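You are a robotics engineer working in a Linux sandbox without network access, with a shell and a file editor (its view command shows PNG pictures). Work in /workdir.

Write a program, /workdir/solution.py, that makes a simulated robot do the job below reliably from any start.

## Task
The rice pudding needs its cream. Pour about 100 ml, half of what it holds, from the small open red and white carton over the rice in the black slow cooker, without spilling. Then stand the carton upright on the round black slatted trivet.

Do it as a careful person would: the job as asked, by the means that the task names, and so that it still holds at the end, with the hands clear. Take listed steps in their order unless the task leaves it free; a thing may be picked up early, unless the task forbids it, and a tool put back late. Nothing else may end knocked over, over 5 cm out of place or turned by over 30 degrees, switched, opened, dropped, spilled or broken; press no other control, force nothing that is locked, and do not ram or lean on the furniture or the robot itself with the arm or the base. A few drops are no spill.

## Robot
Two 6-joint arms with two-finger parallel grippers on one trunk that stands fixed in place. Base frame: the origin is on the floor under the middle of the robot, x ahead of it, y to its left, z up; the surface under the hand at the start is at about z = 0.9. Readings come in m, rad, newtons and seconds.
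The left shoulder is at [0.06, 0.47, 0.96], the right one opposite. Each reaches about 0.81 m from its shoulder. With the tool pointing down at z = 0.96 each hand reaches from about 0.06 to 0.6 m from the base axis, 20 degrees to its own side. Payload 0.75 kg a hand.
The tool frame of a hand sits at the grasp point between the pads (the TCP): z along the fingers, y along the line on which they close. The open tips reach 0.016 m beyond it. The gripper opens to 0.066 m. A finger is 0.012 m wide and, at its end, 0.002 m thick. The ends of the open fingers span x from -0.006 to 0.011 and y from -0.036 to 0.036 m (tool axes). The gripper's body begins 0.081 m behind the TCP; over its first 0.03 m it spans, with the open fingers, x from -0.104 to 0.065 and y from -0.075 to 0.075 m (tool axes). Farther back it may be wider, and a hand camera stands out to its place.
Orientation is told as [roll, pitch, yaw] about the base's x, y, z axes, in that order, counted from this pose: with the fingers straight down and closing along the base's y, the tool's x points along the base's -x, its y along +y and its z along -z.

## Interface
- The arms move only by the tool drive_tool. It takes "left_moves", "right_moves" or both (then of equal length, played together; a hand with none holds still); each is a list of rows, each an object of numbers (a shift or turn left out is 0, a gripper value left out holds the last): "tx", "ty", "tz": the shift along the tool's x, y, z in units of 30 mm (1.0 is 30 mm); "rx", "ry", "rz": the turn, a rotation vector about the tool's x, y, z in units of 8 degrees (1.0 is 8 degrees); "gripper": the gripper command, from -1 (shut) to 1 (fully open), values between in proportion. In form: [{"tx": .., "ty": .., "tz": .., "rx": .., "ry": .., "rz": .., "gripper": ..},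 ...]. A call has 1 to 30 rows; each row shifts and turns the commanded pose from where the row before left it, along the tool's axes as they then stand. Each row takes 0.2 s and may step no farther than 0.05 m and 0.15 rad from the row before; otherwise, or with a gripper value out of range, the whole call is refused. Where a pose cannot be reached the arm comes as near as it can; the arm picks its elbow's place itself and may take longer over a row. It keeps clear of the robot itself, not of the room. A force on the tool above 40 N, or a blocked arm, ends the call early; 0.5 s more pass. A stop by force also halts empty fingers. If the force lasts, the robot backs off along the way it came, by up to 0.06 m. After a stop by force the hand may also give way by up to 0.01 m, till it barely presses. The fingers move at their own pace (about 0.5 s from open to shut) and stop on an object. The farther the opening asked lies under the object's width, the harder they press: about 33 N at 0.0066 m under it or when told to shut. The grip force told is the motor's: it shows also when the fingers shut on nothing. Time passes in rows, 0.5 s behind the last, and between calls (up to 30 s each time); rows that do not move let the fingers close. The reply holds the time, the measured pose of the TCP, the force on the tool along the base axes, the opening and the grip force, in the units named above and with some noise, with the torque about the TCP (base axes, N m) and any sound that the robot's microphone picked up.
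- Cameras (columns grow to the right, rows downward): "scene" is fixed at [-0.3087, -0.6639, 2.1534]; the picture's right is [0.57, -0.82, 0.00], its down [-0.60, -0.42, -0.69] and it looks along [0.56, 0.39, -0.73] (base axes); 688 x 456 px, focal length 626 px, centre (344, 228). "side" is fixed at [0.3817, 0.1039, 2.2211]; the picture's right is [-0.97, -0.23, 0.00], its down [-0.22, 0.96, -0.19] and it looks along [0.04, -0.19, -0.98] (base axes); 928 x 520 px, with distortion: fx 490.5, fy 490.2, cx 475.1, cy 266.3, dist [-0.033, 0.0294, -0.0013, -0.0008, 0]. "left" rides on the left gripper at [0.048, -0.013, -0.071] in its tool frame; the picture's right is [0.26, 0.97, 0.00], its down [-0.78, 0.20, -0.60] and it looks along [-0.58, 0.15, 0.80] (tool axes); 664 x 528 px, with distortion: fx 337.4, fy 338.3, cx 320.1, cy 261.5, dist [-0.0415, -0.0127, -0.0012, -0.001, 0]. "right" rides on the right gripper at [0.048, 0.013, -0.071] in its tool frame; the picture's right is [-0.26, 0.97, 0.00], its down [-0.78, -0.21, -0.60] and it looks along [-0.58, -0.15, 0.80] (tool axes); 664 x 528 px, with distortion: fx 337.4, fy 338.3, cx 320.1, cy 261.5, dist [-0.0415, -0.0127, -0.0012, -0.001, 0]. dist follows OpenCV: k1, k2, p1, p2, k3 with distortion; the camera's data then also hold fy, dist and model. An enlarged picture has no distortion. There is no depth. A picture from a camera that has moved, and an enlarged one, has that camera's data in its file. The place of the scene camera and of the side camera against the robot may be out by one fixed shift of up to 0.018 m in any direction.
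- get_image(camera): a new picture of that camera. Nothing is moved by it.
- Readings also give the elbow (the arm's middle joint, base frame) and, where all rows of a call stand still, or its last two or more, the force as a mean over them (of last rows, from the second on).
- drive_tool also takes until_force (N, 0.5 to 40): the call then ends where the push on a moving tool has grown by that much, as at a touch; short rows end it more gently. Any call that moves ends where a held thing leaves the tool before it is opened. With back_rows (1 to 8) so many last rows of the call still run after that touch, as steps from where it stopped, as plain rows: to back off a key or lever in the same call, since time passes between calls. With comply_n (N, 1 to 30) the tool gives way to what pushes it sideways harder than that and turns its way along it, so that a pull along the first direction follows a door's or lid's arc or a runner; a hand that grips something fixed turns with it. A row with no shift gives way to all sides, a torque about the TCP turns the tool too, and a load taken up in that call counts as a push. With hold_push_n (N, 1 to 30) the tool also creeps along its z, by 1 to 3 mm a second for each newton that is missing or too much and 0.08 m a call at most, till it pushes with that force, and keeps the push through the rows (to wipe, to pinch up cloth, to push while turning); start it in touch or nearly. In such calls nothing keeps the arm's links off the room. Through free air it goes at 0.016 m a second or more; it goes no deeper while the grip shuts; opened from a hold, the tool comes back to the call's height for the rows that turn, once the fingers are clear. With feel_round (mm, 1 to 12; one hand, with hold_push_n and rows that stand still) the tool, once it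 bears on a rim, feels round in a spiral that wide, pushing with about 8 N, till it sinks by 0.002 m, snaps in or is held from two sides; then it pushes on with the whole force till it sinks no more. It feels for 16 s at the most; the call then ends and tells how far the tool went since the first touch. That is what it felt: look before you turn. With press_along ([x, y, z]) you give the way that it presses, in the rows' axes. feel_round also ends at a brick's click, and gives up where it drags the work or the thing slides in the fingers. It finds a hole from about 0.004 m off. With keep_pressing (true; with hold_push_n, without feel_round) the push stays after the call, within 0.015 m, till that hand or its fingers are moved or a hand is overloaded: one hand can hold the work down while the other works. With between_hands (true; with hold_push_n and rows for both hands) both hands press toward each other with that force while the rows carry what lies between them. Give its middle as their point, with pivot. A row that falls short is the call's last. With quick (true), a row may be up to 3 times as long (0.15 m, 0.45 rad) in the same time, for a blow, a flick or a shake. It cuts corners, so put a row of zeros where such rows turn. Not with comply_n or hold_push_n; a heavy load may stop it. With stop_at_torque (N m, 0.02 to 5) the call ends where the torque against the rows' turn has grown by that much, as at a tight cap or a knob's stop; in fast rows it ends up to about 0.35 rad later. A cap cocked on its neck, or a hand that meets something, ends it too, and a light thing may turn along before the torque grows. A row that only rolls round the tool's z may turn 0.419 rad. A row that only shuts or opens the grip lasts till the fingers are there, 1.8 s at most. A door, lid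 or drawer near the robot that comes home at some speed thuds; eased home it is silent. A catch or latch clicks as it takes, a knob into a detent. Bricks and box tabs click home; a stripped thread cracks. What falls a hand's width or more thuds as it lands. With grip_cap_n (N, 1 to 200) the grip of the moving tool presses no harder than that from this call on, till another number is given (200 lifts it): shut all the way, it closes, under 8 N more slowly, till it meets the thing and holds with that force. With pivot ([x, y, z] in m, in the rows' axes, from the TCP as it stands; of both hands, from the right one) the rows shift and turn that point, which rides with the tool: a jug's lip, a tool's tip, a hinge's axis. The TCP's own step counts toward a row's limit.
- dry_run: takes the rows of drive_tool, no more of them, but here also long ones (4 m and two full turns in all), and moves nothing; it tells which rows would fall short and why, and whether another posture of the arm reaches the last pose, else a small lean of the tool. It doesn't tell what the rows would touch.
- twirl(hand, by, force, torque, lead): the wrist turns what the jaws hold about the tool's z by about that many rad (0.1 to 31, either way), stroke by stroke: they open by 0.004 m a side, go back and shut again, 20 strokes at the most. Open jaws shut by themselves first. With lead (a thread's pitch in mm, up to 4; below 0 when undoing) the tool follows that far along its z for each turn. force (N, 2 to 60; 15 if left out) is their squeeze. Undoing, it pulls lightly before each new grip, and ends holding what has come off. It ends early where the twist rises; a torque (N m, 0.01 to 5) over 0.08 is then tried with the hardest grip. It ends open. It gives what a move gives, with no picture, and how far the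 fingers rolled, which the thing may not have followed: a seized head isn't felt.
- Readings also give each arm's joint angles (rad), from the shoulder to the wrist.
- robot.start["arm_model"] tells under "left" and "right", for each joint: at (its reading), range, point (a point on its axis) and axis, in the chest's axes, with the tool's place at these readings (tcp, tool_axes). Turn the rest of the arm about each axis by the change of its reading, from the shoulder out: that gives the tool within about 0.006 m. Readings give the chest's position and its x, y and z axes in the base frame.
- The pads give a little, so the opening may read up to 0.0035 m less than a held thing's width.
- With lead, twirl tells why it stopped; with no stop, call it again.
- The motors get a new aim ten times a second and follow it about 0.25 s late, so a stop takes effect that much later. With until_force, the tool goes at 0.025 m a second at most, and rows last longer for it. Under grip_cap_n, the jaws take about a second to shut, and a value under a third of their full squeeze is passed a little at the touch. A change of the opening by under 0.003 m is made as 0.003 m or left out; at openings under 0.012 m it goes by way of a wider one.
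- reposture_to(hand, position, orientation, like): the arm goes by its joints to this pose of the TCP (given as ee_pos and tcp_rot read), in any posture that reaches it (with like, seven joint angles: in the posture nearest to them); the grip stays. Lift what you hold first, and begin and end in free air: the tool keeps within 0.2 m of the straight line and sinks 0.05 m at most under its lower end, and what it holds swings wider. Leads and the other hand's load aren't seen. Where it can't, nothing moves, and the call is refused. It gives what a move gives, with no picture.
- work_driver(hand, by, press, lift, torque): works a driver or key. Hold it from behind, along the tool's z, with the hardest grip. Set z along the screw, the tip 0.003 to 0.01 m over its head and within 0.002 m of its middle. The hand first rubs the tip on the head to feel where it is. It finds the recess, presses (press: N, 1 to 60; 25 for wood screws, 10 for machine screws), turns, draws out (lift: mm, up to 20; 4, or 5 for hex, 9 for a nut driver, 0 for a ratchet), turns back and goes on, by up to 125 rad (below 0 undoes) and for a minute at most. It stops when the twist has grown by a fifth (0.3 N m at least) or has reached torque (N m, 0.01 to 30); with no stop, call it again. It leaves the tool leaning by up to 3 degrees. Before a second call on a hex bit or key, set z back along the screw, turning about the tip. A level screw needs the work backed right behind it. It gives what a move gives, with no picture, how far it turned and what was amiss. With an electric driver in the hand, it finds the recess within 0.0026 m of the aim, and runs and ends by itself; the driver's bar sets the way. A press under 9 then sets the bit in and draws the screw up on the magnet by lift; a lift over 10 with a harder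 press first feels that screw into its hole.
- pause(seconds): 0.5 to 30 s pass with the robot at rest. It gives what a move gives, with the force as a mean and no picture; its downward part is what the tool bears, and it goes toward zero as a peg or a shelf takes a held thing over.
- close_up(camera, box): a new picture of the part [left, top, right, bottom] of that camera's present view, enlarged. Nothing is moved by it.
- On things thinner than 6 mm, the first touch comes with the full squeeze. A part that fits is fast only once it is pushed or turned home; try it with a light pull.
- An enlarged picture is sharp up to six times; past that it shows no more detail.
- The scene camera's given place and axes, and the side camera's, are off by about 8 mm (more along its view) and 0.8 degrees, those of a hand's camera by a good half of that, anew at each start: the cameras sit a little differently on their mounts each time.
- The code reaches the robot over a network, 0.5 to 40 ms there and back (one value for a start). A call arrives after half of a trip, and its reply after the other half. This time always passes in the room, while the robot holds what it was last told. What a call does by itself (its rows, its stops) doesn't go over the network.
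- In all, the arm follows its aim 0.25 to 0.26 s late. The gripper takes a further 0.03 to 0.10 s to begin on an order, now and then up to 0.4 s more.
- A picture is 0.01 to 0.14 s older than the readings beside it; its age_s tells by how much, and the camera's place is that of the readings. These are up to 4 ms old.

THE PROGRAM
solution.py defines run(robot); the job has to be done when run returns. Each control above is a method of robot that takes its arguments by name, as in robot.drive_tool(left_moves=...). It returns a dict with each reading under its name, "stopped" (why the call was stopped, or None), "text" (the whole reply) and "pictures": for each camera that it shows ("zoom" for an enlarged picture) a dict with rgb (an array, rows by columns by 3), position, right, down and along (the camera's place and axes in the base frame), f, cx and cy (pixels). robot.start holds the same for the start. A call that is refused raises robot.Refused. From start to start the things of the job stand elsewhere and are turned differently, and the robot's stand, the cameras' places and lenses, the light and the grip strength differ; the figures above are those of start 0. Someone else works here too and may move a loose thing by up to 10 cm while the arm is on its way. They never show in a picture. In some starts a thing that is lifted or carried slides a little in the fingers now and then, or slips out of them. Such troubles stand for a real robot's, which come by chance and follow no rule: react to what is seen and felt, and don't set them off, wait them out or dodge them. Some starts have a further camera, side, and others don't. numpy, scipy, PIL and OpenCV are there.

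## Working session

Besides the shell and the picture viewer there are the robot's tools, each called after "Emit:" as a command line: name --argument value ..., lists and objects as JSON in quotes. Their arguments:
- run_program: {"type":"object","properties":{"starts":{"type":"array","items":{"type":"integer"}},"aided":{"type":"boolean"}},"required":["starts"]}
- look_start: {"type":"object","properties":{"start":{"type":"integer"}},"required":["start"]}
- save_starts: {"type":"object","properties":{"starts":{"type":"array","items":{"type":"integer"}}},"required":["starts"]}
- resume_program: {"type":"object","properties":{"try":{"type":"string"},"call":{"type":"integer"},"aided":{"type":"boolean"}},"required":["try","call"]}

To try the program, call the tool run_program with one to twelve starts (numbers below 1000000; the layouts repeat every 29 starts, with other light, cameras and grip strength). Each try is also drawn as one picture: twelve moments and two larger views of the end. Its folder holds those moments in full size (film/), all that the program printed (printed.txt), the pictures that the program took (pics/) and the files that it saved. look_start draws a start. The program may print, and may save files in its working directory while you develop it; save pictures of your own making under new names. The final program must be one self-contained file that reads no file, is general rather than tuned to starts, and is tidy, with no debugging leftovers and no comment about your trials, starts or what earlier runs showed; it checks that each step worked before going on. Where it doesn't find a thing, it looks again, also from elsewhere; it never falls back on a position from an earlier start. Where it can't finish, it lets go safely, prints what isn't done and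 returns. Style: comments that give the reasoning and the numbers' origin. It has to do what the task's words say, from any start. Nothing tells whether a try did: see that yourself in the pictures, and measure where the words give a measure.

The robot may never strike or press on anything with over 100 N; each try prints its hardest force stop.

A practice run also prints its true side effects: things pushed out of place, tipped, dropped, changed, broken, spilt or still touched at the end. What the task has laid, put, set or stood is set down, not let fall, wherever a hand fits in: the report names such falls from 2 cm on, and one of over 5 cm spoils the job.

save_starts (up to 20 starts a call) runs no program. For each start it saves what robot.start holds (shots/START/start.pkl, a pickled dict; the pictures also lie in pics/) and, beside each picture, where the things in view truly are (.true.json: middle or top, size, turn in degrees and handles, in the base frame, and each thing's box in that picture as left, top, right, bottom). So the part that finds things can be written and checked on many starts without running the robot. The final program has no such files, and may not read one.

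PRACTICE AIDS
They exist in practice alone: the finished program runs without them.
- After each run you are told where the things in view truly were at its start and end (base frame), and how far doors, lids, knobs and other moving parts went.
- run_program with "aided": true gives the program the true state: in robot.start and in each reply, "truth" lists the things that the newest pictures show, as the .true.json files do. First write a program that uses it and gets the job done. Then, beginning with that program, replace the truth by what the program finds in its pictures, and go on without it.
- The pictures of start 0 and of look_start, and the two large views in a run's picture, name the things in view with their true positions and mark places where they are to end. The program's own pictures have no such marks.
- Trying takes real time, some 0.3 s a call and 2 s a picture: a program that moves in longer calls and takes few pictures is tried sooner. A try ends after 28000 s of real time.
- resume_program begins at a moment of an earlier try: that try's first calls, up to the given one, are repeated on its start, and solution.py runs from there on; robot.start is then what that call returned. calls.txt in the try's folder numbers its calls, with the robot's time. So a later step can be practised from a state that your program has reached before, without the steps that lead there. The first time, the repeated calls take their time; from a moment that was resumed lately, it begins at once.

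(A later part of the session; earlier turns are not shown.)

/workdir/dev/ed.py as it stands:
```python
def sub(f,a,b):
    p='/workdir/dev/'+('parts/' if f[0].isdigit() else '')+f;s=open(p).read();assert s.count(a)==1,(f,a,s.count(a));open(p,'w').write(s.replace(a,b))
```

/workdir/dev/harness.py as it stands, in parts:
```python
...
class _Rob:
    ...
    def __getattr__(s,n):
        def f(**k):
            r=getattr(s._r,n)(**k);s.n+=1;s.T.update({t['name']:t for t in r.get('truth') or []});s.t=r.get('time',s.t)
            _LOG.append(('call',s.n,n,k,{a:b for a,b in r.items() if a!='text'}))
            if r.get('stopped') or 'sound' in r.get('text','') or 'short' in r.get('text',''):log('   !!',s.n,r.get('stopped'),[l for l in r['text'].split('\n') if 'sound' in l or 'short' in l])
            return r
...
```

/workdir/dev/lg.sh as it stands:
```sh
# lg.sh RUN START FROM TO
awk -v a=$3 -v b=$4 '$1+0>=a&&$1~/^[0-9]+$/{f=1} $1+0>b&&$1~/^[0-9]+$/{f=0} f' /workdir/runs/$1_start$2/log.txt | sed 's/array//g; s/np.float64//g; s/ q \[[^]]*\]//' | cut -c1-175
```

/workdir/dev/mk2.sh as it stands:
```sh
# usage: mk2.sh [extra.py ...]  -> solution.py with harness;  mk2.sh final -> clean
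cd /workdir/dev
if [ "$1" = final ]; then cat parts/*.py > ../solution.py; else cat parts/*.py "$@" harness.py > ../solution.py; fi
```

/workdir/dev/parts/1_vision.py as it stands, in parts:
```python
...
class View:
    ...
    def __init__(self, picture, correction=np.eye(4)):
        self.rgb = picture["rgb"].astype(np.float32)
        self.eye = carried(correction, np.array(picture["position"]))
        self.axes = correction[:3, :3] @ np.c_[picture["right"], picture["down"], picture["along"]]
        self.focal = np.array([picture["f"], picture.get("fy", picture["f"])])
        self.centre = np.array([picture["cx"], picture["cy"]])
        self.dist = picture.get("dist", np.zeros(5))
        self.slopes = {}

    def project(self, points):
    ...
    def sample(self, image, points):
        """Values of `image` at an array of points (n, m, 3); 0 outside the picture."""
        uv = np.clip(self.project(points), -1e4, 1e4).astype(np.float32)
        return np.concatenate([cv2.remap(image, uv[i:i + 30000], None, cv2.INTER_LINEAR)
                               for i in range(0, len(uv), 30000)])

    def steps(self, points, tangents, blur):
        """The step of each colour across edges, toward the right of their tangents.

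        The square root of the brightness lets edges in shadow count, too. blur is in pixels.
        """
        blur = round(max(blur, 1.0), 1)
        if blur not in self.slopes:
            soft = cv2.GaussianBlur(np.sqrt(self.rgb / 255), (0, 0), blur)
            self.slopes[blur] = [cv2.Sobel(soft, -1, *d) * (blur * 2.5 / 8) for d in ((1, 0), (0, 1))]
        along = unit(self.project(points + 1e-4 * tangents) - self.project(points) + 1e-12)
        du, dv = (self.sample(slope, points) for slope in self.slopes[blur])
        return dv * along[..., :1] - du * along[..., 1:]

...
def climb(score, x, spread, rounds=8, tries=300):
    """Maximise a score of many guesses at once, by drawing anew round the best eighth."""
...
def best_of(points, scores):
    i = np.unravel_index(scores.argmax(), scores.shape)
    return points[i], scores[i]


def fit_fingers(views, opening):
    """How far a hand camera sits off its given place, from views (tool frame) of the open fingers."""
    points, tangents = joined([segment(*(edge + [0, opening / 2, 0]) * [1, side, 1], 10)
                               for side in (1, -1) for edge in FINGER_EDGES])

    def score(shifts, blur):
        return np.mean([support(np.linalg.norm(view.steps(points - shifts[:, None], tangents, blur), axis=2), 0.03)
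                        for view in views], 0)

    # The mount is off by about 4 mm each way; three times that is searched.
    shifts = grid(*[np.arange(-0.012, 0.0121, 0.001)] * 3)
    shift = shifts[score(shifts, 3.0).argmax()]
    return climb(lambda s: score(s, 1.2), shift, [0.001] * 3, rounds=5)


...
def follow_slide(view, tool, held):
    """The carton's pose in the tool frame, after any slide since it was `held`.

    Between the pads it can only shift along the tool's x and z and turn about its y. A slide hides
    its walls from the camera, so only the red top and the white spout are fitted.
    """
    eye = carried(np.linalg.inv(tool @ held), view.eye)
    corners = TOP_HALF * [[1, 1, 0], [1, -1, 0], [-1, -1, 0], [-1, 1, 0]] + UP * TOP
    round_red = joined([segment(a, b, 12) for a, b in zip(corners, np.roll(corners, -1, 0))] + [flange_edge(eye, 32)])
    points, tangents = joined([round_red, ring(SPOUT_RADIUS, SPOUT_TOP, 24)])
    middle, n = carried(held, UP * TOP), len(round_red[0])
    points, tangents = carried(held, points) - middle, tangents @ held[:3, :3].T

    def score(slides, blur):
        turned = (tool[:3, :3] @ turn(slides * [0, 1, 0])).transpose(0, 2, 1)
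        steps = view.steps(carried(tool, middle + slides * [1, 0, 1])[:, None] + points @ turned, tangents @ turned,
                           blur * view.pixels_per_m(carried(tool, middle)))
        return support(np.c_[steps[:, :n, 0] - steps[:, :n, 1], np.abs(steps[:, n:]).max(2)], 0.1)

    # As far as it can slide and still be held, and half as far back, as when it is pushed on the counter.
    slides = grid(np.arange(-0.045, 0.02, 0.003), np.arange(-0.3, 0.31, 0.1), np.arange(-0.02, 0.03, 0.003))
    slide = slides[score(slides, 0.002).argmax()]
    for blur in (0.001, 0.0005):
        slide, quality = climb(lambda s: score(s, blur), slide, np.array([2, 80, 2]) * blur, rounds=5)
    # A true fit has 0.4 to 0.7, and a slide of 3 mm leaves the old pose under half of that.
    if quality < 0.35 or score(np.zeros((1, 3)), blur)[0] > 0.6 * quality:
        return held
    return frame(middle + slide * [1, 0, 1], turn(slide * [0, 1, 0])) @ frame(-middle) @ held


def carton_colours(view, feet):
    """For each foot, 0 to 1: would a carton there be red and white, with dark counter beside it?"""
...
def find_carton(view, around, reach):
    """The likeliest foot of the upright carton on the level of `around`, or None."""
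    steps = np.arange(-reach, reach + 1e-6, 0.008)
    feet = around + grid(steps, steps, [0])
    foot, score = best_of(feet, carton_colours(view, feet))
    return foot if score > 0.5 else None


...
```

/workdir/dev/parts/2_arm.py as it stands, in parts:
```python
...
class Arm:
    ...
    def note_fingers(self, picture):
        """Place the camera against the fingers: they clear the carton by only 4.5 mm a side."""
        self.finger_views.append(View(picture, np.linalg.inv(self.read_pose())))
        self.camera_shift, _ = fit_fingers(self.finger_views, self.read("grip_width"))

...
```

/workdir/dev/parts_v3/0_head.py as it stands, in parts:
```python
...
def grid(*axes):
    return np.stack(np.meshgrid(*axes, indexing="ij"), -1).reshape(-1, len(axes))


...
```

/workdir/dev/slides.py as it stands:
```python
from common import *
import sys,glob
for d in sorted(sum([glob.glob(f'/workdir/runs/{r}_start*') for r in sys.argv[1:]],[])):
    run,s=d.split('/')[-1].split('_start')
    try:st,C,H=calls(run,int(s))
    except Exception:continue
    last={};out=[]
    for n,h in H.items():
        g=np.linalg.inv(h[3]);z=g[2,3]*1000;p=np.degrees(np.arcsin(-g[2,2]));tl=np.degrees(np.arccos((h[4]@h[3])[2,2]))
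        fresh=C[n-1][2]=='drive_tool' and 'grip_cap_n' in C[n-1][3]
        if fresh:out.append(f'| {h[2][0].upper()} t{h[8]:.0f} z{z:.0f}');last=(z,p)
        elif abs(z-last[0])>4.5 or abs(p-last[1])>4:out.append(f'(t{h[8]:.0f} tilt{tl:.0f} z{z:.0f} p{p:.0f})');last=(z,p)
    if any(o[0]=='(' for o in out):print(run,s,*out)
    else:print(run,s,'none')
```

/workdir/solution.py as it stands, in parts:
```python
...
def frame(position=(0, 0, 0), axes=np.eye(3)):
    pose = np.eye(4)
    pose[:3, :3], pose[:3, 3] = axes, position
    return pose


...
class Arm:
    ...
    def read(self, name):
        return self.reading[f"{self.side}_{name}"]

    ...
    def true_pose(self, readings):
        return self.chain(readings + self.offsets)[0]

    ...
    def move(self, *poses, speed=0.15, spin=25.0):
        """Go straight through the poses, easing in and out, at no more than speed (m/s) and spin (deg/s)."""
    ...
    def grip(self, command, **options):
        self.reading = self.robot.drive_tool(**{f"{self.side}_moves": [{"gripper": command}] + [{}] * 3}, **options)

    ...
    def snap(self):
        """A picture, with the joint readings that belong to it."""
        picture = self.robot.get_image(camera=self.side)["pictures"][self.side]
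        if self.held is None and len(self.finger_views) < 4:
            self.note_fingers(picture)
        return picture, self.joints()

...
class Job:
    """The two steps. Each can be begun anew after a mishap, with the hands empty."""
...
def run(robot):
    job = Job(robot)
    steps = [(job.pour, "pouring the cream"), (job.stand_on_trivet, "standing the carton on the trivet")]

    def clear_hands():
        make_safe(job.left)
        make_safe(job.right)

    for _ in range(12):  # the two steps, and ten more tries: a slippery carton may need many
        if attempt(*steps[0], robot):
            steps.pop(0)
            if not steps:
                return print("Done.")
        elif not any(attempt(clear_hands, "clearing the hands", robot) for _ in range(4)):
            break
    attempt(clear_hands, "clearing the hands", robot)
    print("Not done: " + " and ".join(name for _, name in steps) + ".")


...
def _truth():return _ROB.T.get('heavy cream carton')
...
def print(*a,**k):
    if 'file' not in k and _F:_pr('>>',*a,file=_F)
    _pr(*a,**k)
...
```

Emit:
run_program --starts '[1025,1026,1027,1028,1029,1030,1031,1032,1033,1034,1035,1036]'

```text
start 1025: the program ran to its end; ended at 198 s after 133 calls; force stops 0; side effects: none; picture: runs/020_start1025/film.png
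truly, at the start (base frame, m): heavy cream carton middle [0.39, -0.05, 0.966], turned -90.0 degrees; stoneware crock middle [0.75, -0.35, 1.008], turned -90.0 degrees; trivet middle [0.339, 0.158, 0.909], turned 95.0 degrees; lid middle [0.33, -0.25, 0.905], turned -90.0 degrees; stoneware jug middle [0.62, -0.556, 0.993], turned 94.0 degrees; measuring cup middle [0.62, 0.54, 0.926], turned -15.0 degrees; slow cooker dial middle [0.603, -0.35, 0.943], turned to 0.0 degrees (shut 0.0, open 180.0); cinnamon sugar jar middle [0.594, -0.23, 0.981], turned -90.0 degrees; spoon middle [0.61, 0.42, 0.909], turned 10.0 degrees; top drawer middle [0.495, 0.475, 0.778], slid to 0.0 (shut 0.0, open 0.465)
truly, at the end (base frame, m): heavy cream carton middle [0.349, 0.156, 0.984], turned -89.0 degrees; stoneware crock middle [0.75, -0.35, 1.008], turned -90.0 degrees; trivet middle [0.339, 0.158, 0.909], turned 95.0 degrees; mesh strainer middle [0.57, 0.059, 1.018], turned -38.0 degrees; cinnamon sugar jar middle [0.594, -0.23, 0.981], turned -90.0 degrees; salt shaker middle [0.566, -0.094, 0.935], turned -90.0 degrees; lid middle [0.33, -0.25, 0.905], turned -90.0 degrees; mixing bowl middle [0.611, 0.026, 0.974], turned -90.0 degrees; wooden spoon middle [0.703, -0.29, 1.042], turned -5.0 degrees; slow cooker dial middle [0.603, -0.35, 0.943], turned to 0.0 degrees (shut 0.0, open 180.0); cork stopper middle [0.747, -0.061, 0.974], turned -60.0 degrees
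truly, parts that move: slow cooker dial turns from 0 (shut) to 180 (open) degrees: 0 at the start, 0 to 0 on the way, 0 at the end; top drawer slides from 0 (shut) to 465 (open) mm: 0 at the start, 0 to 0 on the way, 0 at the end; clear jar wire bail turns from 0 (shut) to 104 (open) degrees: 104 at the start, 104 to 104 on the way, 104 at the end
Done.

start 1026: the program ran to its end; ended at 265 s after 172 calls; force stops 0; side effects: none; picture: runs/020_start1026/film.png
truly, at the start (base frame, m): heavy cream carton middle [0.39, 0.0, 0.966], turned -90.0 degrees; stoneware crock middle [0.75, -0.3, 1.008], turned -90.0 degrees; trivet middle [0.358, 0.282, 0.909], turned 169.0 degrees; stoneware jug middle [0.62, -0.506, 0.993], turned 94.0 degrees; lid middle [0.33, -0.2, 0.905], turned -90.0 degrees; measuring cup middle [0.62, 0.59, 0.926], turned -15.0 degrees; slow cooker dial middle [0.603, -0.3, 0.943], turned to 0.0 degrees (shut 0.0, open 180.0); spoon middle [0.61, 0.47, 0.909], turned 10.0 degrees; top drawer middle [0.495, 0.525, 0.778], slid to 0.0 (shut 0.0, open 0.465)
truly, at the end (base frame, m): heavy cream carton middle [0.358, 0.278, 0.984], turned -90.0 degrees; stoneware crock middle [0.75, -0.3, 1.008], turned -90.0 degrees; trivet middle [0.358, 0.282, 0.909], turned 169.0 degrees; lid middle [0.33, -0.2, 0.905], turned -90.0 degrees; cinnamon sugar jar middle [0.594, -0.18, 0.981], turned -90.0 degrees; salt shaker middle [0.566, -0.044, 0.935], turned -90.0 degrees; mesh strainer middle [0.57, 0.109, 1.018], turned -38.0 degrees; wooden spoon middle [0.703, -0.24, 1.042], turned -5.0 degrees; slow cooker dial middle [0.603, -0.3, 0.943], turned to 0.0 degrees (shut 0.0, open 180.0); mixing bowl middle [0.611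, 0.076, 0.974], turned -90.0 degrees
truly, parts that move: slow cooker dial turns from 0 (shut) to 180 (open) degrees: 0 at the start, 0 to 0 on the way, 0 at the end; top drawer slides from 0 (shut) to 465 (open) mm: 0 at the start, 0 to 0 on the way, 0 at the end; clear jar wire bail turns from 0 (shut) to 104 (open) degrees: 104 at the start, 104 to 104 on the way, 104 at the end
While standing the carton on the trivet: the left arm stopped: stopped in row 3 (left hand): the held thing left the tool; the commanded pose is now the measured one.
While clearing the hands: the carton is not in the left hand.
While standing the carton on the trivet: the left arm stopped: stopped in row 13 (left hand): the held thing left the tool; the commanded pose is now the measured one.
While clearing the hands: the carton is not in the left hand.
Done.

start 1027: the program ran to its end; ended at 197 s after 131 calls; force stops 0; side effects: none; picture: runs/020_start1027/film.png
truly, at the start (base frame, m): heavy cream carton middle [0.39, -0.15, 0.966], turned -90.0 degrees; stoneware crock middle [0.75, -0.45, 1.008], turned -90.0 degrees; trivet middle [0.325, 0.168, 0.909], turned 0.0 degrees; lid middle [0.33, -0.35, 0.905], turned -90.0 degrees; slow cooker dial middle [0.603, -0.45, 0.943], turned to 0.0 degrees (shut 0.0, open 180.0); measuring cup middle [0.62, 0.44, 0.926], turned -15.0 degrees; cinnamon sugar jar middle [0.594, -0.33, 0.981], turned -90.0 degrees; stoneware jug middle [0.62, -0.656, 0.993], turned 94.0 degrees; sponge middle [0.6, 0.61, 0.916]; wooden spoon middle [0.702, -0.39, 1.042], turned -5.0 degrees; top drawer middle [0.495, 0.375, 0.778], slid to 0.0 (shut 0.0, open 0.465); salt shaker middle [0.566, -0.194, 0.935], turned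 -90.0 degrees; spoon middle [0.61, 0.32, 0.909], turned 10.0 degrees
truly, at the end (base frame, m): heavy cream carton middle [0.336, 0.164, 0.984], turned -90.0 degrees; stoneware crock middle [0.75, -0.45, 1.008], turned -90.0 degrees; trivet middle [0.325, 0.168, 0.909], turned 0.0 degrees; mesh strainer middle [0.57, -0.041, 1.018], turned -38.0 degrees; mixing bowl middle [0.611, -0.074, 0.974], turned -90.0 degrees; salt shaker middle [0.566, -0.194, 0.935], turned -90.0 degrees; cinnamon sugar jar middle [0.594, -0.33, 0.981], turned -90.0 degrees; lid middle [0.33, -0.35, 0.905], turned -90.0 degrees; wooden spoon middle [0.703, -0.39, 1.042], turned -5.0 degrees; cork stopper middle [0.747, -0.161, 0.974], turned -60.0 degrees
truly, parts that move: slow cooker dial turns from 0 (shut) to 180 (open) degrees: 0 at the start, 0 to 0 on the way, 0 at the end; top drawer slides from 0 (shut) to 465 (open) mm: 0 at the start, 0 to 0 on the way, 0 at the end; clear jar wire bail turns from 0 (shut) to 104 (open) degrees: 104 at the start, 104 to 104 on the way, 104 at the end
Done.

start 1028: the program ran to its end; ended at 203 s after 132 calls; force stops 0; side effects: none; picture: runs/020_start1028/film.png
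truly, at the start (base frame, m): heavy cream carton middle [0.39, -0.05, 0.966], turned -90.0 degrees; stoneware crock middle [0.75, -0.35, 1.008], turned -90.0 degrees; trivet middle [0.354, 0.103, 0.909], turned 1.0 degrees; lid middle [0.33, -0.25, 0.905], turned -90.0 degrees; stoneware jug middle [0.62, -0.556, 0.993], turned 94.0 degrees; measuring cup middle [0.62, 0.54, 0.926], turned -15.0 degrees; slow cooker dial middle [0.603, -0.35, 0.943], turned to 0.0 degrees (shut 0.0, open 180.0); cinnamon sugar jar middle [0.594, -0.23, 0.981], turned -90.0 degrees; spoon middle [0.61, 0.42, 0.909], turned 10.0 degrees; top drawer middle [0.495, 0.475, 0.778], slid to 0.0 (shut 0.0, open 0.465)
truly, at the end (base frame, m): heavy cream carton middle [0.367, 0.101, 0.984], turned -90.0 degrees; stoneware crock middle [0.75, -0.35, 1.008], turned -90.0 degrees; trivet middle [0.354, 0.103, 0.909], turned 1.0 degrees; cinnamon sugar jar middle [0.594, -0.23, 0.981], turned -90.0 degrees; lid middle [0.33, -0.25, 0.905], turned -90.0 degrees; wooden spoon middle [0.703, -0.29, 1.042], turned -5.0 degrees; salt shaker middle [0.566, -0.094, 0.935], turned -90.0 degrees; slow cooker dial middle [0.603, -0.35, 0.943], turned to 0.0 degrees (shut 0.0, open 180.0); mesh strainer middle [0.57, 0.059, 1.018], turned -38.0 degrees; mixing bowl middle [0.611, 0.026, 0.974], turned -90.0 degrees
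truly, parts that move: slow cooker dial turns from 0 (shut) to 180 (open) degrees: 0 at the start, 0 to 0 on the way, 0 at the end; top drawer slides from 0 (shut) to 465 (open) mm: 0 at the start, 0 to 0 on the way, 0 at the end; clear jar wire bail turns from 0 (shut) to 104 (open) degrees: 104 at the start, 104 to 104 on the way, 104 at the end
Done.

start 1029: the program ran to its end; ended at 233 s after 157 calls; force stops 0; side effects: none; picture: runs/020_start1029/film.png
truly, at the start (base frame, m): heavy cream carton middle [0.39, -0.05, 0.966], turned -90.0 degrees; stoneware crock middle [0.75, -0.35, 1.008], turned -90.0 degrees; trivet middle [0.353, 0.283, 0.909], turned 115.0 degrees; lid middle [0.33, -0.25, 0.905], turned -90.0 degrees; stoneware jug middle [0.62, -0.556, 0.993], turned 94.0 degrees; measuring cup middle [0.62, 0.54, 0.926], turned -15.0 degrees; slow cooker dial middle [0.603, -0.35, 0.943], turned to 0.0 degrees (shut 0.0, open 180.0); cinnamon sugar jar middle [0.594, -0.23, 0.981], turned -90.0 degrees; spoon middle [0.61, 0.42, 0.909], turned 10.0 degrees; top drawer middle [0.495, 0.475, 0.778], slid to 0.0 (shut 0.0, open 0.465)
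truly, at the end (base frame, m): heavy cream carton middle [0.365, 0.28, 0.984], turned -90.0 degrees; stoneware crock middle [0.75, -0.35, 1.008], turned -90.0 degrees; trivet middle [0.353, 0.283, 0.909], turned 115.0 degrees; mesh strainer middle [0.57, 0.059, 1.018], turned -38.0 degrees; cinnamon sugar jar middle [0.594, -0.23, 0.981], turned -90.0 degrees; salt shaker middle [0.566, -0.094, 0.935], turned -90.0 degrees; mixing bowl middle [0.611, 0.026, 0.974], turned -90.0 degrees; lid middle [0.33, -0.25, 0.905], turned -90.0 degrees; wooden spoon middle [0.703, -0.29, 1.042], turned -5.0 degrees; slow cooker dial middle [0.603, -0.35, 0.943], turned to 0.0 degrees (shut 0.0, open 180.0); cork stopper middle [0.747, -0.061, 0.974], turned -60.0 degrees; spice jar middle [0.747, -0.061, 0.937], turned -60.0 degrees
truly, parts that move: slow cooker dial turns from 0 (shut) to 180 (open) degrees: 0 at the start, 0 to 0 on the way, 0 at the end; top drawer slides from 0 (shut) to 465 (open) mm: 0 at the start, 0 to 0 on the way, 0 at the end; clear jar wire bail turns from 0 (shut) to 104 (open) degrees: 104 at the start, 104 to 104 on the way, 104 at the end; second drawer slides from 0 (shut) to 465 (open) mm: 0 at the start, 0 to 0 on the way, 0 at the end
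While standing the carton on the trivet: the carton has slid in the left hand.
Done.

start 1030: the program ran to its end; ended at 205 s after 130 calls; force stops 0; side effects: none; picture: runs/020_start1030/film.png
truly, at the start (base frame, m): heavy cream carton middle [0.39, -0.05, 0.966], turned -90.0 degrees; stoneware crock middle [0.75, -0.35, 1.008], turned -90.0 degrees; trivet middle [0.348, 0.213, 0.909], turned 157.0 degrees; lid middle [0.33, -0.25, 0.905], turned -90.0 degrees; stoneware jug middle [0.62, -0.556, 0.993], turned 94.0 degrees; measuring cup middle [0.62, 0.54, 0.926], turned -15.0 degrees; slow cooker dial middle [0.603, -0.35, 0.943], turned to 0.0 degrees (shut 0.0, open 180.0); cinnamon sugar jar middle [0.594, -0.23, 0.981], turned -90.0 degrees; spoon middle [0.61, 0.42, 0.909], turned 10.0 degrees; top drawer middle [0.495, 0.475, 0.778], slid to 0.0 (shut 0.0, open 0.465)
truly, at the end (base frame, m): heavy cream carton middle [0.357, 0.209, 0.984], turned -91.0 degrees; stoneware crock middle [0.75, -0.35, 1.008], turned -90.0 degrees; trivet middle [0.348, 0.213, 0.909], turned 157.0 degrees; mesh strainer middle [0.57, 0.059, 1.018], turned -38.0 degrees; cinnamon sugar jar middle [0.594, -0.23, 0.981], turned -90.0 degrees; salt shaker middle [0.566, -0.094, 0.935], turned -90.0 degrees; lid middle [0.33, -0.25, 0.905], turned -90.0 degrees; mixing bowl middle [0.611, 0.026, 0.974], turned -90.0 degrees; wooden spoon middle [0.703, -0.29, 1.042], turned -5.0 degrees; slow cooker dial middle [0.603, -0.35, 0.943], turned to 0.0 degrees (shut 0.0, open 180.0); cork stopper middle [0.747, -0.061, 0.974], turned -60.0 degrees
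truly, parts that move: slow cooker dial turns from 0 (shut) to 180 (open) degrees: 0 at the start, 0 to 0 on the way, 0 at the end; top drawer slides from 0 (shut) to 465 (open) mm: 0 at the start, 0 to 0 on the way, 0 at the end; clear jar wire bail turns from 0 (shut) to 104 (open) degrees: 104 at the start, 104 to 104 on the way, 104 at the end
Done.

start 1031: the program ran to its end; ended at 244 s after 157 calls; force stops 0; side effects: none; picture: runs/020_start1031/film.png
truly, at the start (base frame, m): heavy cream carton middle [0.39, -0.05, 0.966], turned -90.0 degrees; stoneware crock middle [0.75, -0.35, 1.008], turned -90.0 degrees; trivet middle [0.338, 0.202, 0.909], turned 168.0 degrees; lid middle [0.33, -0.25, 0.905], turned -90.0 degrees; stoneware jug middle [0.62, -0.556, 0.993], turned 94.0 degrees; measuring cup middle [0.62, 0.54, 0.926], turned -15.0 degrees; slow cooker dial middle [0.603, -0.35, 0.943], turned to 0.0 degrees (shut 0.0, open 180.0); cinnamon sugar jar middle [0.594, -0.23, 0.981], turned -90.0 degrees; spoon middle [0.61, 0.42, 0.909], turned 10.0 degrees; top drawer middle [0.495, 0.475, 0.778], slid to 0.0 (shut 0.0, open 0.465)
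truly, at the end (base frame, m): heavy cream carton middle [0.35, 0.195, 0.984], turned -90.0 degrees; stoneware crock middle [0.75, -0.35, 1.008], turned -90.0 degrees; trivet middle [0.338, 0.202, 0.909], turned 168.0 degrees; mesh strainer middle [0.57, 0.059, 1.018], turned -38.0 degrees; cinnamon sugar jar middle [0.594, -0.23, 0.981], turned -90.0 degrees; salt shaker middle [0.566, -0.094, 0.935], turned -90.0 degrees; mixing bowl middle [0.611, 0.026, 0.974], turned -90.0 degrees; wooden spoon middle [0.703, -0.29, 1.042], turned -5.0 degrees; lid middle [0.33, -0.25, 0.905], turned -90.0 degrees; slow cooker dial middle [0.603, -0.35, 0.943], turned to 0.0 degrees (shut 0.0, open 180.0); cork stopper middle [0.747, -0.061, 0.974], turned -60.0 degrees; spice jar middle [0.747, -0.061, 0.937], turned -60.0 degrees
truly, parts that move: slow cooker dial turns from 0 (shut) to 180 (open) degrees: 0 at the start, 0 to 0 on the way, 0 at the end; top drawer slides from 0 (shut) to 465 (open) mm: 0 at the start, 0 to 0 on the way, 0 at the end; clear jar wire bail turns from 0 (shut) to 104 (open) degrees: 104 at the start, 104 to 104 on the way, 104 at the end
While standing the carton on the trivet: the left arm stopped: stopped in row 10 (left hand): the held thing left the tool; the commanded pose is now the measured one.
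While clearing the hands: the carton is not in the left hand.
Done.

start 1032: the program ran to its end; ended at 241 s after 161 calls; force stops 0; side effects: none; picture: runs/020_start1032/film.png
truly, at the start (base frame, m): heavy cream carton middle [0.39, -0.05, 0.966], turned -90.0 degrees; stoneware crock middle [0.75, -0.35, 1.008], turned -90.0 degrees; trivet middle [0.354, 0.132, 0.909], turned -22.0 degrees; lid middle [0.33, -0.25, 0.905], turned -90.0 degrees; stoneware jug middle [0.62, -0.556, 0.993], turned 94.0 degrees; measuring cup middle [0.62, 0.54, 0.926], turned -15.0 degrees; slow cooker dial middle [0.603, -0.35, 0.943], turned to 0.0 degrees (shut 0.0, open 180.0); cinnamon sugar jar middle [0.594, -0.23, 0.981], turned -90.0 degrees; spoon middle [0.61, 0.42, 0.909], turned 10.0 degrees; top drawer middle [0.495, 0.475, 0.778], slid to 0.0 (shut 0.0, open 0.465)
truly, at the end (base frame, m): heavy cream carton middle [0.362, 0.126, 0.984], turned -89.0 degrees; stoneware crock middle [0.75, -0.35, 1.008], turned -90.0 degrees; trivet middle [0.354, 0.132, 0.909], turned -22.0 degrees; cinnamon sugar jar middle [0.594, -0.23, 0.981], turned -90.0 degrees; wooden spoon middle [0.703, -0.29, 1.042], turned -5.0 degrees; salt shaker middle [0.566, -0.094, 0.935], turned -90.0 degrees; mesh strainer middle [0.57, 0.059, 1.018], turned -38.0 degrees; lid middle [0.33, -0.25, 0.905], turned -90.0 degrees; slow cooker dial middle [0.603, -0.35, 0.943], turned to 0.0 degrees (shut 0.0, open 180.0); mixing bowl middle [0.611, 0.026, 0.974], turned -90.0 degrees; cork stopper middle [0.747, -0.061, 0.974], turned -60.0 degrees; slow cooker middle [0.749, -0.35, 0.983], turned -90.0 degrees; spice jar middle [0.747, -0.061, 0.937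], turned -60.0 degrees
truly, parts that move: slow cooker dial turns from 0 (shut) to 180 (open) degrees: 0 at the start, 0 to 0 on the way, 0 at the end; top drawer slides from 0 (shut) to 465 (open) mm: 0 at the start, 0 to 0 on the way, 0 at the end; clear jar wire bail turns from 0 (shut) to 104 (open) degrees: 104 at the start, 104 to 104 on the way, 104 at the end; gingerbread paper tag turns from 0 (shut) to 110 (open) degrees: -0 at the start, -0 to -0 on the way, -0 at the end
While standing the carton on the trivet: the carton has slid in the left hand.
Done.

start 1033: the program did not end by itself; ended at 155 s after 106 calls; force stops 0; side effects: none; picture: runs/020_start1033/film.png
truly, at the start (base frame, m): heavy cream carton middle [0.39, -0.05, 0.966], turned -90.0 degrees; stoneware crock middle [0.75, -0.35, 1.008], turned -90.0 degrees; trivet middle [0.368, 0.176, 0.909], turned 15.0 degrees; lid middle [0.33, -0.25, 0.905], turned -90.0 degrees; stoneware jug middle [0.62, -0.556, 0.993], turned 94.0 degrees; measuring cup middle [0.62, 0.54, 0.926], turned -15.0 degrees; slow cooker dial middle [0.603, -0.35, 0.943], turned to 0.0 degrees (shut 0.0, open 180.0); spoon middle [0.61, 0.42, 0.909], turned 10.0 degrees; cinnamon sugar jar middle [0.594, -0.23, 0.981], turned -90.0 degrees; top drawer middle [0.495, 0.475, 0.778], slid to 0.0 (shut 0.0, open 0.465)
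truly, at the end (base frame, m): heavy cream carton middle [0.364, 0.006, 0.966], turned -109.0 degrees; stoneware crock middle [0.75, -0.35, 1.008], turned -90.0 degrees; trivet middle [0.368, 0.176, 0.909], turned 15.0 degrees; mesh strainer middle [0.57, 0.059, 1.018], turned -38.0 degrees; lid middle [0.33, -0.25, 0.905], turned -90.0 degrees; cinnamon sugar jar middle [0.594, -0.23, 0.981], turned -90.0 degrees; salt shaker middle [0.566, -0.094, 0.935], turned -90.0 degrees; mixing bowl middle [0.611, 0.026, 0.974], turned -90.0 degrees; wooden spoon middle [0.703, -0.29, 1.042], turned -5.0 degrees; slow cooker dial middle [0.603, -0.35, 0.943], turned to 0.0 degrees (shut 0.0, open 180.0); cork stopper middle [0.747, -0.061, 0.974], turned -60.0 degrees
truly, parts that move: slow cooker dial turns from 0 (shut) to 180 (open) degrees: 0 at the start, 0 to 0 on the way, 0 at the end; top drawer slides from 0 (shut) to 465 (open) mm: 0 at the start, 0 to 0 on the way, 0 at the end; clear jar wire bail turns from 0 (shut) to 104 (open) degrees: 104 at the start, 104 to 104 on the way, 104 at the end

start 1034: the program ran to its end; ended at 277 s after 187 calls; force stops 0; side effects: none; picture: runs/020_start1034/film.png
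truly, at the start (base frame, m): heavy cream carton middle [0.39, -0.1, 0.966], turned -90.0 degrees; stoneware crock middle [0.75, -0.4, 1.008], turned -90.0 degrees; trivet middle [0.349, 0.152, 0.909], turned 12.0 degrees; lid middle [0.33, -0.3, 0.905], turned -90.0 degrees; measuring cup middle [0.62, 0.49, 0.926], turned -15.0 degrees; slow cooker dial middle [0.603, -0.4, 0.943], turned to 0.0 degrees (shut 0.0, open 180.0); stoneware jug middle [0.62, -0.606, 0.993], turned 94.0 degrees; cinnamon sugar jar middle [0.594, -0.28, 0.981], turned -90.0 degrees; sponge middle [0.6, 0.66, 0.916]; top drawer middle [0.495, 0.425, 0.778], slid to 0.0 (shut 0.0, open 0.465); spoon middle [0.61, 0.37, 0.909], turned 10.0 degrees; wooden spoon middle [0.702, -0.34, 1.042], turned -5.0 degrees
truly, at the end (base frame, m): heavy cream carton middle [0.358, 0.148, 0.984], turned -91.0 degrees; stoneware crock middle [0.75, -0.4, 1.008], turned -90.0 degrees; trivet middle [0.349, 0.152, 0.909], turned 12.0 degrees; mesh strainer middle [0.57, 0.009, 1.018], turned -38.0 degrees; salt shaker middle [0.566, -0.144, 0.935], turned -90.0 degrees; cinnamon sugar jar middle [0.594, -0.28, 0.981], turned -90.0 degrees; lid middle [0.33, -0.3, 0.905], turned -90.0 degrees; mixing bowl middle [0.611, -0.024, 0.974], turned -90.0 degrees; wooden spoon middle [0.703, -0.34, 1.042], turned -5.0 degrees; slow cooker dial middle [0.603, -0.4, 0.943], turned to 0.0 degrees (shut 0.0, open 180.0); cork stopper middle [0.747, -0.111, 0.974], turned -60.0 degrees
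truly, parts that move: slow cooker dial turns from 0 (shut) to 180 (open) degrees: 0 at the start, 0 to 0 on the way, 0 at the end; top drawer slides from 0 (shut) to 465 (open) mm: 0 at the start, 0 to 0 on the way, 0 at the end; clear jar wire bail turns from 0 (shut) to 104 (open) degrees: 104 at the start, 104 to 104 on the way, 104 at the end
While pouring the cream: the carton has slid in the right hand.
While pouring the cream: the carton has slid in the right hand.
Done.

start 1035: the program ran to its end; ended at 201 s after 132 calls; force stops 0; side effects: none; picture: runs/020_start1035/film.png
truly, at the start (base frame, m): heavy cream carton middle [0.39, -0.15, 0.966], turned -90.0 degrees; stoneware crock middle [0.75, -0.45, 1.008], turned -90.0 degrees; trivet middle [0.343, 0.159, 0.909], turned 90.0 degrees; lid middle [0.33, -0.35, 0.905], turned -90.0 degrees; slow cooker dial middle [0.603, -0.45, 0.943], turned to 0.0 degrees (shut 0.0, open 180.0); cinnamon sugar jar middle [0.594, -0.33, 0.981], turned -90.0 degrees; measuring cup middle [0.62, 0.44, 0.926], turned -15.0 degrees; stoneware jug middle [0.62, -0.656, 0.993], turned 94.0 degrees; sponge middle [0.6, 0.61, 0.916]; wooden spoon middle [0.702, -0.39, 1.042], turned -5.0 degrees; top drawer middle [0.495, 0.375, 0.778], slid to 0.0 (shut 0.0, open 0.465); salt shaker middle [0.566, -0.194, 0.935], turned -90.0 degrees; spoon middle [0.61, 0.32, 0.909], turned 10.0 degrees
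truly, at the end (base frame, m): heavy cream carton middle [0.355, 0.152, 0.984], turned -90.0 degrees; stoneware crock middle [0.75, -0.45, 1.008], turned -90.0 degrees; trivet middle [0.343, 0.159, 0.909], turned 90.0 degrees; mesh strainer middle [0.57, -0.041, 1.018], turned -38.0 degrees; salt shaker middle [0.566, -0.194, 0.935], turned -90.0 degrees; mixing bowl middle [0.611, -0.074, 0.974], turned -90.0 degrees; cinnamon sugar jar middle [0.594, -0.33, 0.981], turned -90.0 degrees; lid middle [0.33, -0.35, 0.905], turned -90.0 degrees; wooden spoon middle [0.703, -0.39, 1.042], turned -5.0 degrees; cork stopper middle [0.747, -0.161, 0.974], turned -60.0 degrees; slow cooker dial middle [0.603, -0.45, 0.943], turned to 0.0 degrees (shut 0.0, open 180.0)
truly, parts that move: slow cooker dial turns from 0 (shut) to 180 (open) degrees: 0 at the start, 0 to 0 on the way, 0 at the end; top drawer slides from 0 (shut) to 465 (open) mm: 0 at the start, 0 to 0 on the way, 0 at the end; clear jar wire bail turns from 0 (shut) to 104 (open) degrees: 104 at the start, 104 to 104 on the way, 104 at the end
Done.

start 1036: the program ran to its end; ended at 198 s after 135 calls; force stops 0; side effects: none; picture: runs/020_start1036/film.png
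truly, at the start (base frame, m): heavy cream carton middle [0.39, -0.05, 0.966], turned -90.0 degrees; stoneware crock middle [0.75, -0.35, 1.008], turned -90.0 degrees; trivet middle [0.35, 0.245, 0.909], turned 71.0 degrees; lid middle [0.33, -0.25, 0.905], turned -90.0 degrees; stoneware jug middle [0.62, -0.556, 0.993], turned 94.0 degrees; measuring cup middle [0.62, 0.54, 0.926], turned -15.0 degrees; slow cooker dial middle [0.603, -0.35, 0.943], turned to 0.0 degrees (shut 0.0, open 180.0); spoon middle [0.61, 0.42, 0.909], turned 10.0 degrees; top drawer middle [0.495, 0.475, 0.778], slid to 0.0 (shut 0.0, open 0.465); cinnamon sugar jar middle [0.594, -0.23, 0.981], turned -90.0 degrees
truly, at the end (base frame, m): heavy cream carton middle [0.363, 0.239, 0.984], turned -91.0 degrees; stoneware crock middle [0.75, -0.35, 1.008], turned -90.0 degrees; trivet middle [0.35, 0.245, 0.909], turned 71.0 degrees; mesh strainer middle [0.57, 0.059, 1.018], turned -38.0 degrees; salt shaker middle [0.566, -0.094, 0.935], turned -90.0 degrees; cinnamon sugar jar middle [0.594, -0.23, 0.981], turned -90.0 degrees; lid middle [0.33, -0.25, 0.905], turned -90.0 degrees; mixing bowl middle [0.611, 0.026, 0.974], turned -90.0 degrees; wooden spoon middle [0.703, -0.29, 1.042], turned -5.0 degrees; slow cooker dial middle [0.603, -0.35, 0.943], turned to 0.0 degrees (shut 0.0, open 180.0); cork stopper middle [0.747, -0.061, 0.974], turned -60.0 degrees
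truly, parts that move: slow cooker dial turns from 0 (shut) to 180 (open) degrees: 0 at the start, 0 to 0 on the way, 0 at the end; top drawer slides from 0 (shut) to 465 (open) mm: 0 at the start, 0 to 0 on the way, 0 at the end; clear jar wire bail turns from 0 (shut) to 104 (open) degrees: 104 at the start, 104 to 104 on the way, 104 at the end
Done.
```

```bash
cd /workdir/dev; d=../runs/020_start1033; ls -la $d | head -14; cat $d/printed.txt | tail -20; tail -6 $d/log.txt | sed 's/  */ /g; s/np.float64//g' | cut -c1-170; tail -4 $d/calls.txt | cut -c1-200; ls $d/pics | wc -l; df -h /workdir /tmp | cat; free -m; du -sh ../runs
```

```text
total 1808
drwxr-xr-x   4 agent agent    4096 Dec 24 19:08 .
drwxr-xr-x 108 agent agent    4096 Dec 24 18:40 ..
-rw-r--r--   1 agent agent    2185 Jan  1  1970 calls.txt
drwxr-xr-x   2 agent agent    4096 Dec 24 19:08 film
-rw-r--r--   1 agent agent 1759833 Jan  1  1970 film.png
-rw-r--r--   1 agent agent   11830 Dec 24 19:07 log.txt
drwxr-xr-x   2 agent agent    4096 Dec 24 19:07 pics
-rw-r--r--   1 agent agent       0 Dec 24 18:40 printed.txt
-rw-r--r--   1 agent agent   53696 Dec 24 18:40 solution.py
 find_trivet 0.48 x 0.68 [0.365 0.169 0.918]
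101 t 144.5 l n41 goal [0.219 0.143 1.23 ] err [-2. 0. -0.] [ 0.4 -0.4 -0.2] q [ 1.36 -0.43 1.69 -0.52 1.07 -2.26] F 6 w 0.066 0.0
102 sight q0.61 (array([0.3717, 0.0118, 0.9002]), (163.5), (0.1)) off [0. 0.4 0.5 0.9 0.4 0.2] cam [-0.2 3.6 -1.9]
103 t 149.4 l n 5 goal [0.219 0.057 1.16 ] err [-0. -1. -2.] [ 0.4 -0.2 -0.2] q [ 1.55 0.03 1.45 -0.88 1.38 -1.84] F 18 w 0.066 0.1
104 sight q0.62 (array([ 0.3544, -0.0033, 0.8998]), (159.9), (0.1)) off [-0. 0.1 0.4 3.9 -0.8 -3.5] cam [-0.3 3.7 -1.7]
105 t 155.3 l n 8 goal [0.26 0.031 1.06 ] err [-1. 0. 1.] [ 0.5 -0. 0.3] q [ 1.5 0.13 1.83 -1.41 1.07 -1.26] F 6 w 0.066 0.1
103 149.4 s drive_tool
104 149.5 s get_image
105 155.3 s drive_tool
106 155.3 s get_image
106
Filesystem      Size  Used Avail Use% Mounted on
/dev/vda        252G   11G   71G  14% /
/dev/vda        252G   11G   71G  14% /
               total        used        free      shared  buff/cache   available
Mem:            3984         364        3014          13         841        3620
Swap:              0           0           0
9.3G	../runs
```

```bash
cd /workdir/dev; python3 - <<'E'
from ed import sub
V='parts/1_vision.py'
sub(V,"        self.slopes = {}\n","        self.blur = self.slopes = None  # kept from one call of steps to the next\n")
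sub(V,'''        return np.concatenate([cv2.remap(image, uv[i:i + 30000], None, cv2.INTER_LINEAR)
                               for i in range(0, len(uv), 30000)])
''','''        return cv2.remap(image, uv, None, cv2.INTER_LINEAR)
''')
sub(V,"        if blur not in self.slopes:\n","        if blur != self.blur:\n")
sub(V,"self.slopes[blur] = [cv2.Sobel","self.blur, self.slopes = blur, [cv2.Sobel")
sub(V,"for slope in self.slopes[blur])","for slope in self.slopes)")
sub(V,'''def fit_fingers(views, opening):''','''def sift(score, guesses):
    """The best of very many guesses, and its score. A thousand at a time spares the memory."""
    return best_of(guesses, np.concatenate([score(guesses[i:i + 1000]) for i in range(0, len(guesses), 1000)]))


def fit_fingers(views, opening):''')
sub(V,'''    shifts = grid(*[np.arange(-0.012, 0.0121, 0.001)] * 3)
    shift = shifts[score(shifts, 3.0).argmax()]
    return climb(lambda s: score(s, 1.2), shift, [0.001] * 3, rounds=5)
''','''    shift, _ = sift(lambda s: score(s, 3.0), grid(*[np.arange(-0.012, 0.0121, 0.001)] * 3))
    return climb(lambda s: score(s, 1.2), shift, [0.001] * 3, rounds=5)[0]
''')
sub('parts/2_arm.py',"self.camera_shift, _ = fit_fingers","self.camera_shift = fit_fingers")
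sub(V,"    slide = slides[score(slides, 0.002).argmax()]\n","    slide, _ = sift(lambda s: score(s, 0.002), slides)\n")
sub(V,'''    feet = around + grid(steps, steps, [0])
    foot, score = best_of(feet, carton_colours(view, feet))
''','''    foot, score = sift(lambda feet: carton_colours(view, feet), around + grid(steps, steps, [0]))
''')
# harness: keep pictures out of memory (they are in pics/ anyway)
sub('harness.py',"{a:b for a,b in r.items() if a!='text'}","{a:b for a,b in r.items() if a not in('text','pictures')}")
E
sed -i 's/;print(len(h.slopes))//' mem.py; python3 mem.py
```

```text
base rss 92
arm peak 33 MB kept 12 MB 1.21s rss 134 
[ 0.00360208  0.0014802  -0.00571621]
fingers peak 41 MB kept 20 MB 1.77s rss 149 
fingers peak 49 MB kept 28 MB 2.77s rss 162 
fingers peak 57 MB kept 36 MB 3.59s rss 173 
carton peak 7 MB kept 0 MB 0.25s rss 173 [ 0.396 -0.048  0.9  ]
trivet peak 44 MB kept 7 MB 1.16s rss 209 [0.3608 0.2336 0.918 ]
rice peak 23 MB kept 4 MB 0.08s rss 209 [ 0.79  -0.35   0.945]
fit peak 30 MB kept 7 MB 0.37s rss 209 [ 0.3828 -0.0494  0.9217]
slide peak 41 MB kept 16 MB 0.32s rss 218 [-0.0844 -0.      0.0341]
fit peak 41 MB kept 8 MB 2.58s rss 218 [ 0.448  -0.4996  1.1299]
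```

```bash
cd /workdir/dev; cp -r parts parts_v4; python3 slides.py 020 2>&1 | grep -v none | cut -c1-200; for s in 1026 1031; do f=../runs/020_start$s/log.txt; echo == $s; awk '/watch/{w=$0} /!!/{print w; getline; print; k=1} /sight/&&k{print;k=0}' $f | sed 's/  */ /g; s/np.float64//g' | sed -E 's/ q \[[^]]*\]//; s/ off .*//; s/ handle.*//' | cut -c1-130; done; for s in 1025 1026 1027 1028 1029 1030 1031 1032 1033 1034 1035 1036; do grep -h tip_till ../runs/020_start$s/log.txt | awk '{printf "%s ",$2}'; done
```

```text
020 1026 | R t38 z91 (t47 tilt13 z97 p25) (t117 tilt1 z102 p29) | L t167 z90 | L t196 z90 | L t235 z90
020 1027 | R t38 z90 (t48 tilt13 z97 p26) (t112 tilt14 z106 p27) (t119 tilt4 z114 p31) | L t167 z91
020 1029 | R t37 z90 (t58 tilt72 z97 p24) | L t168 z93 (t171 tilt2 z121 p21) | L t202 z90
020 1031 | R t36 z88 (t50 tilt52 z98 p26) | L t177 z92 | L t215 z91
020 1032 | R t37 z86 (t46 tilt14 z98 p26) (t119 tilt2 z107 p28) | L t173 z91 (t176 tilt1 z114 p23) | L t208 z93
020 1034 | R t37 z89 (t39 tilt2 z116 p21) | R t72 z89 (t75 tilt1 z110 p23) | R t108 z87 (t185 tilt14 z102 p23) | L t243 z91 (t255 tilt2 z96 p23)
== 1026

110 t 171.4 l n 3 goal [0.361 0.009 1.03 ] err [2. 0. 2.] [-0.2 -0.2 0.5] F 1 w 0.0217 0.1
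118 sight q0.62 (array([0.3685, 0.0089, 0.9002]), (161.1), (0.6))
133 watch q0.59 [0.374 0.006 0.941] to trivet [-13. 271.] True
134 t 206.8 l n28 goal [0.356 0.287 1.03 ] err [ -26. -163. 5.] [ -0.5 -0.8 -11.2] F 4 w 0.015 0.1
142 sight q0.63 (array([0.3385, 0.0794, 0.8996]), (-16.6), (0.5))
== 1031
119 watch q0.61 [ 0.357 -0. 0.937] to trivet [-30. 197.] True
120 t 188.4 l n21 goal [0.346 0.201 1.032] err [ -15. -126. 6.] [ -0.5 -0.4 -12.5] F 1 w 0.0194 0.1
127 sight q0.58 (array([0.3364, 0.0355, 0.9004]), (-17.5), (0.9))
81 80 80 82 82 81 83 82 82 82 82 81 
```

```bash
cd /workdir/dev; cat > rimdrop.py <<'E'


_co = Job.carry_over
def _drop(self):
    if getattr(self, 'dropped', 0):
        return _co(self)
    self.dropped = 1
    D = {0.245: 0.095, 0.221: 0.103, 0.274: 0.111, 0.175: 0.119, 0.205: 0.127}[round(_ROB.T['trivet']['centre'][1], 3)]
    global place_on
    keep, place_on = place_on, lambda t, h: t + [0.0, -D, 0]
    try:
        _co(self)
    finally:
        place_on = keep
    a = self.left
    def say(w):
        self.right.snap(); t = _truth(); print(w, D, t['tilt'], np.round(np.array(t['centre']) - _ROB.T['trivet']['centre'], 3), a.read('grip_width'))
    say('BEFORE')
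    a.grip(0.78); say('LOOSE')
    a.move(frame([0, 0.01, 0]) @ a.true_pose(a.goal), speed=0.08)
    a.grip(-1); say('SHUT')
    a.move(frame([0, D - 0.01, 0]) @ a.true_pose(a.goal), speed=0.08); say('AFTER')
    return _co(self)
Job.carry_over = _drop
E
sh mk2.sh rimdrop.py; sed -i 's/for _ in range(12):  # the two/for _ in range(4):  # the two/' ../solution.py
```

```text
(no output)
```

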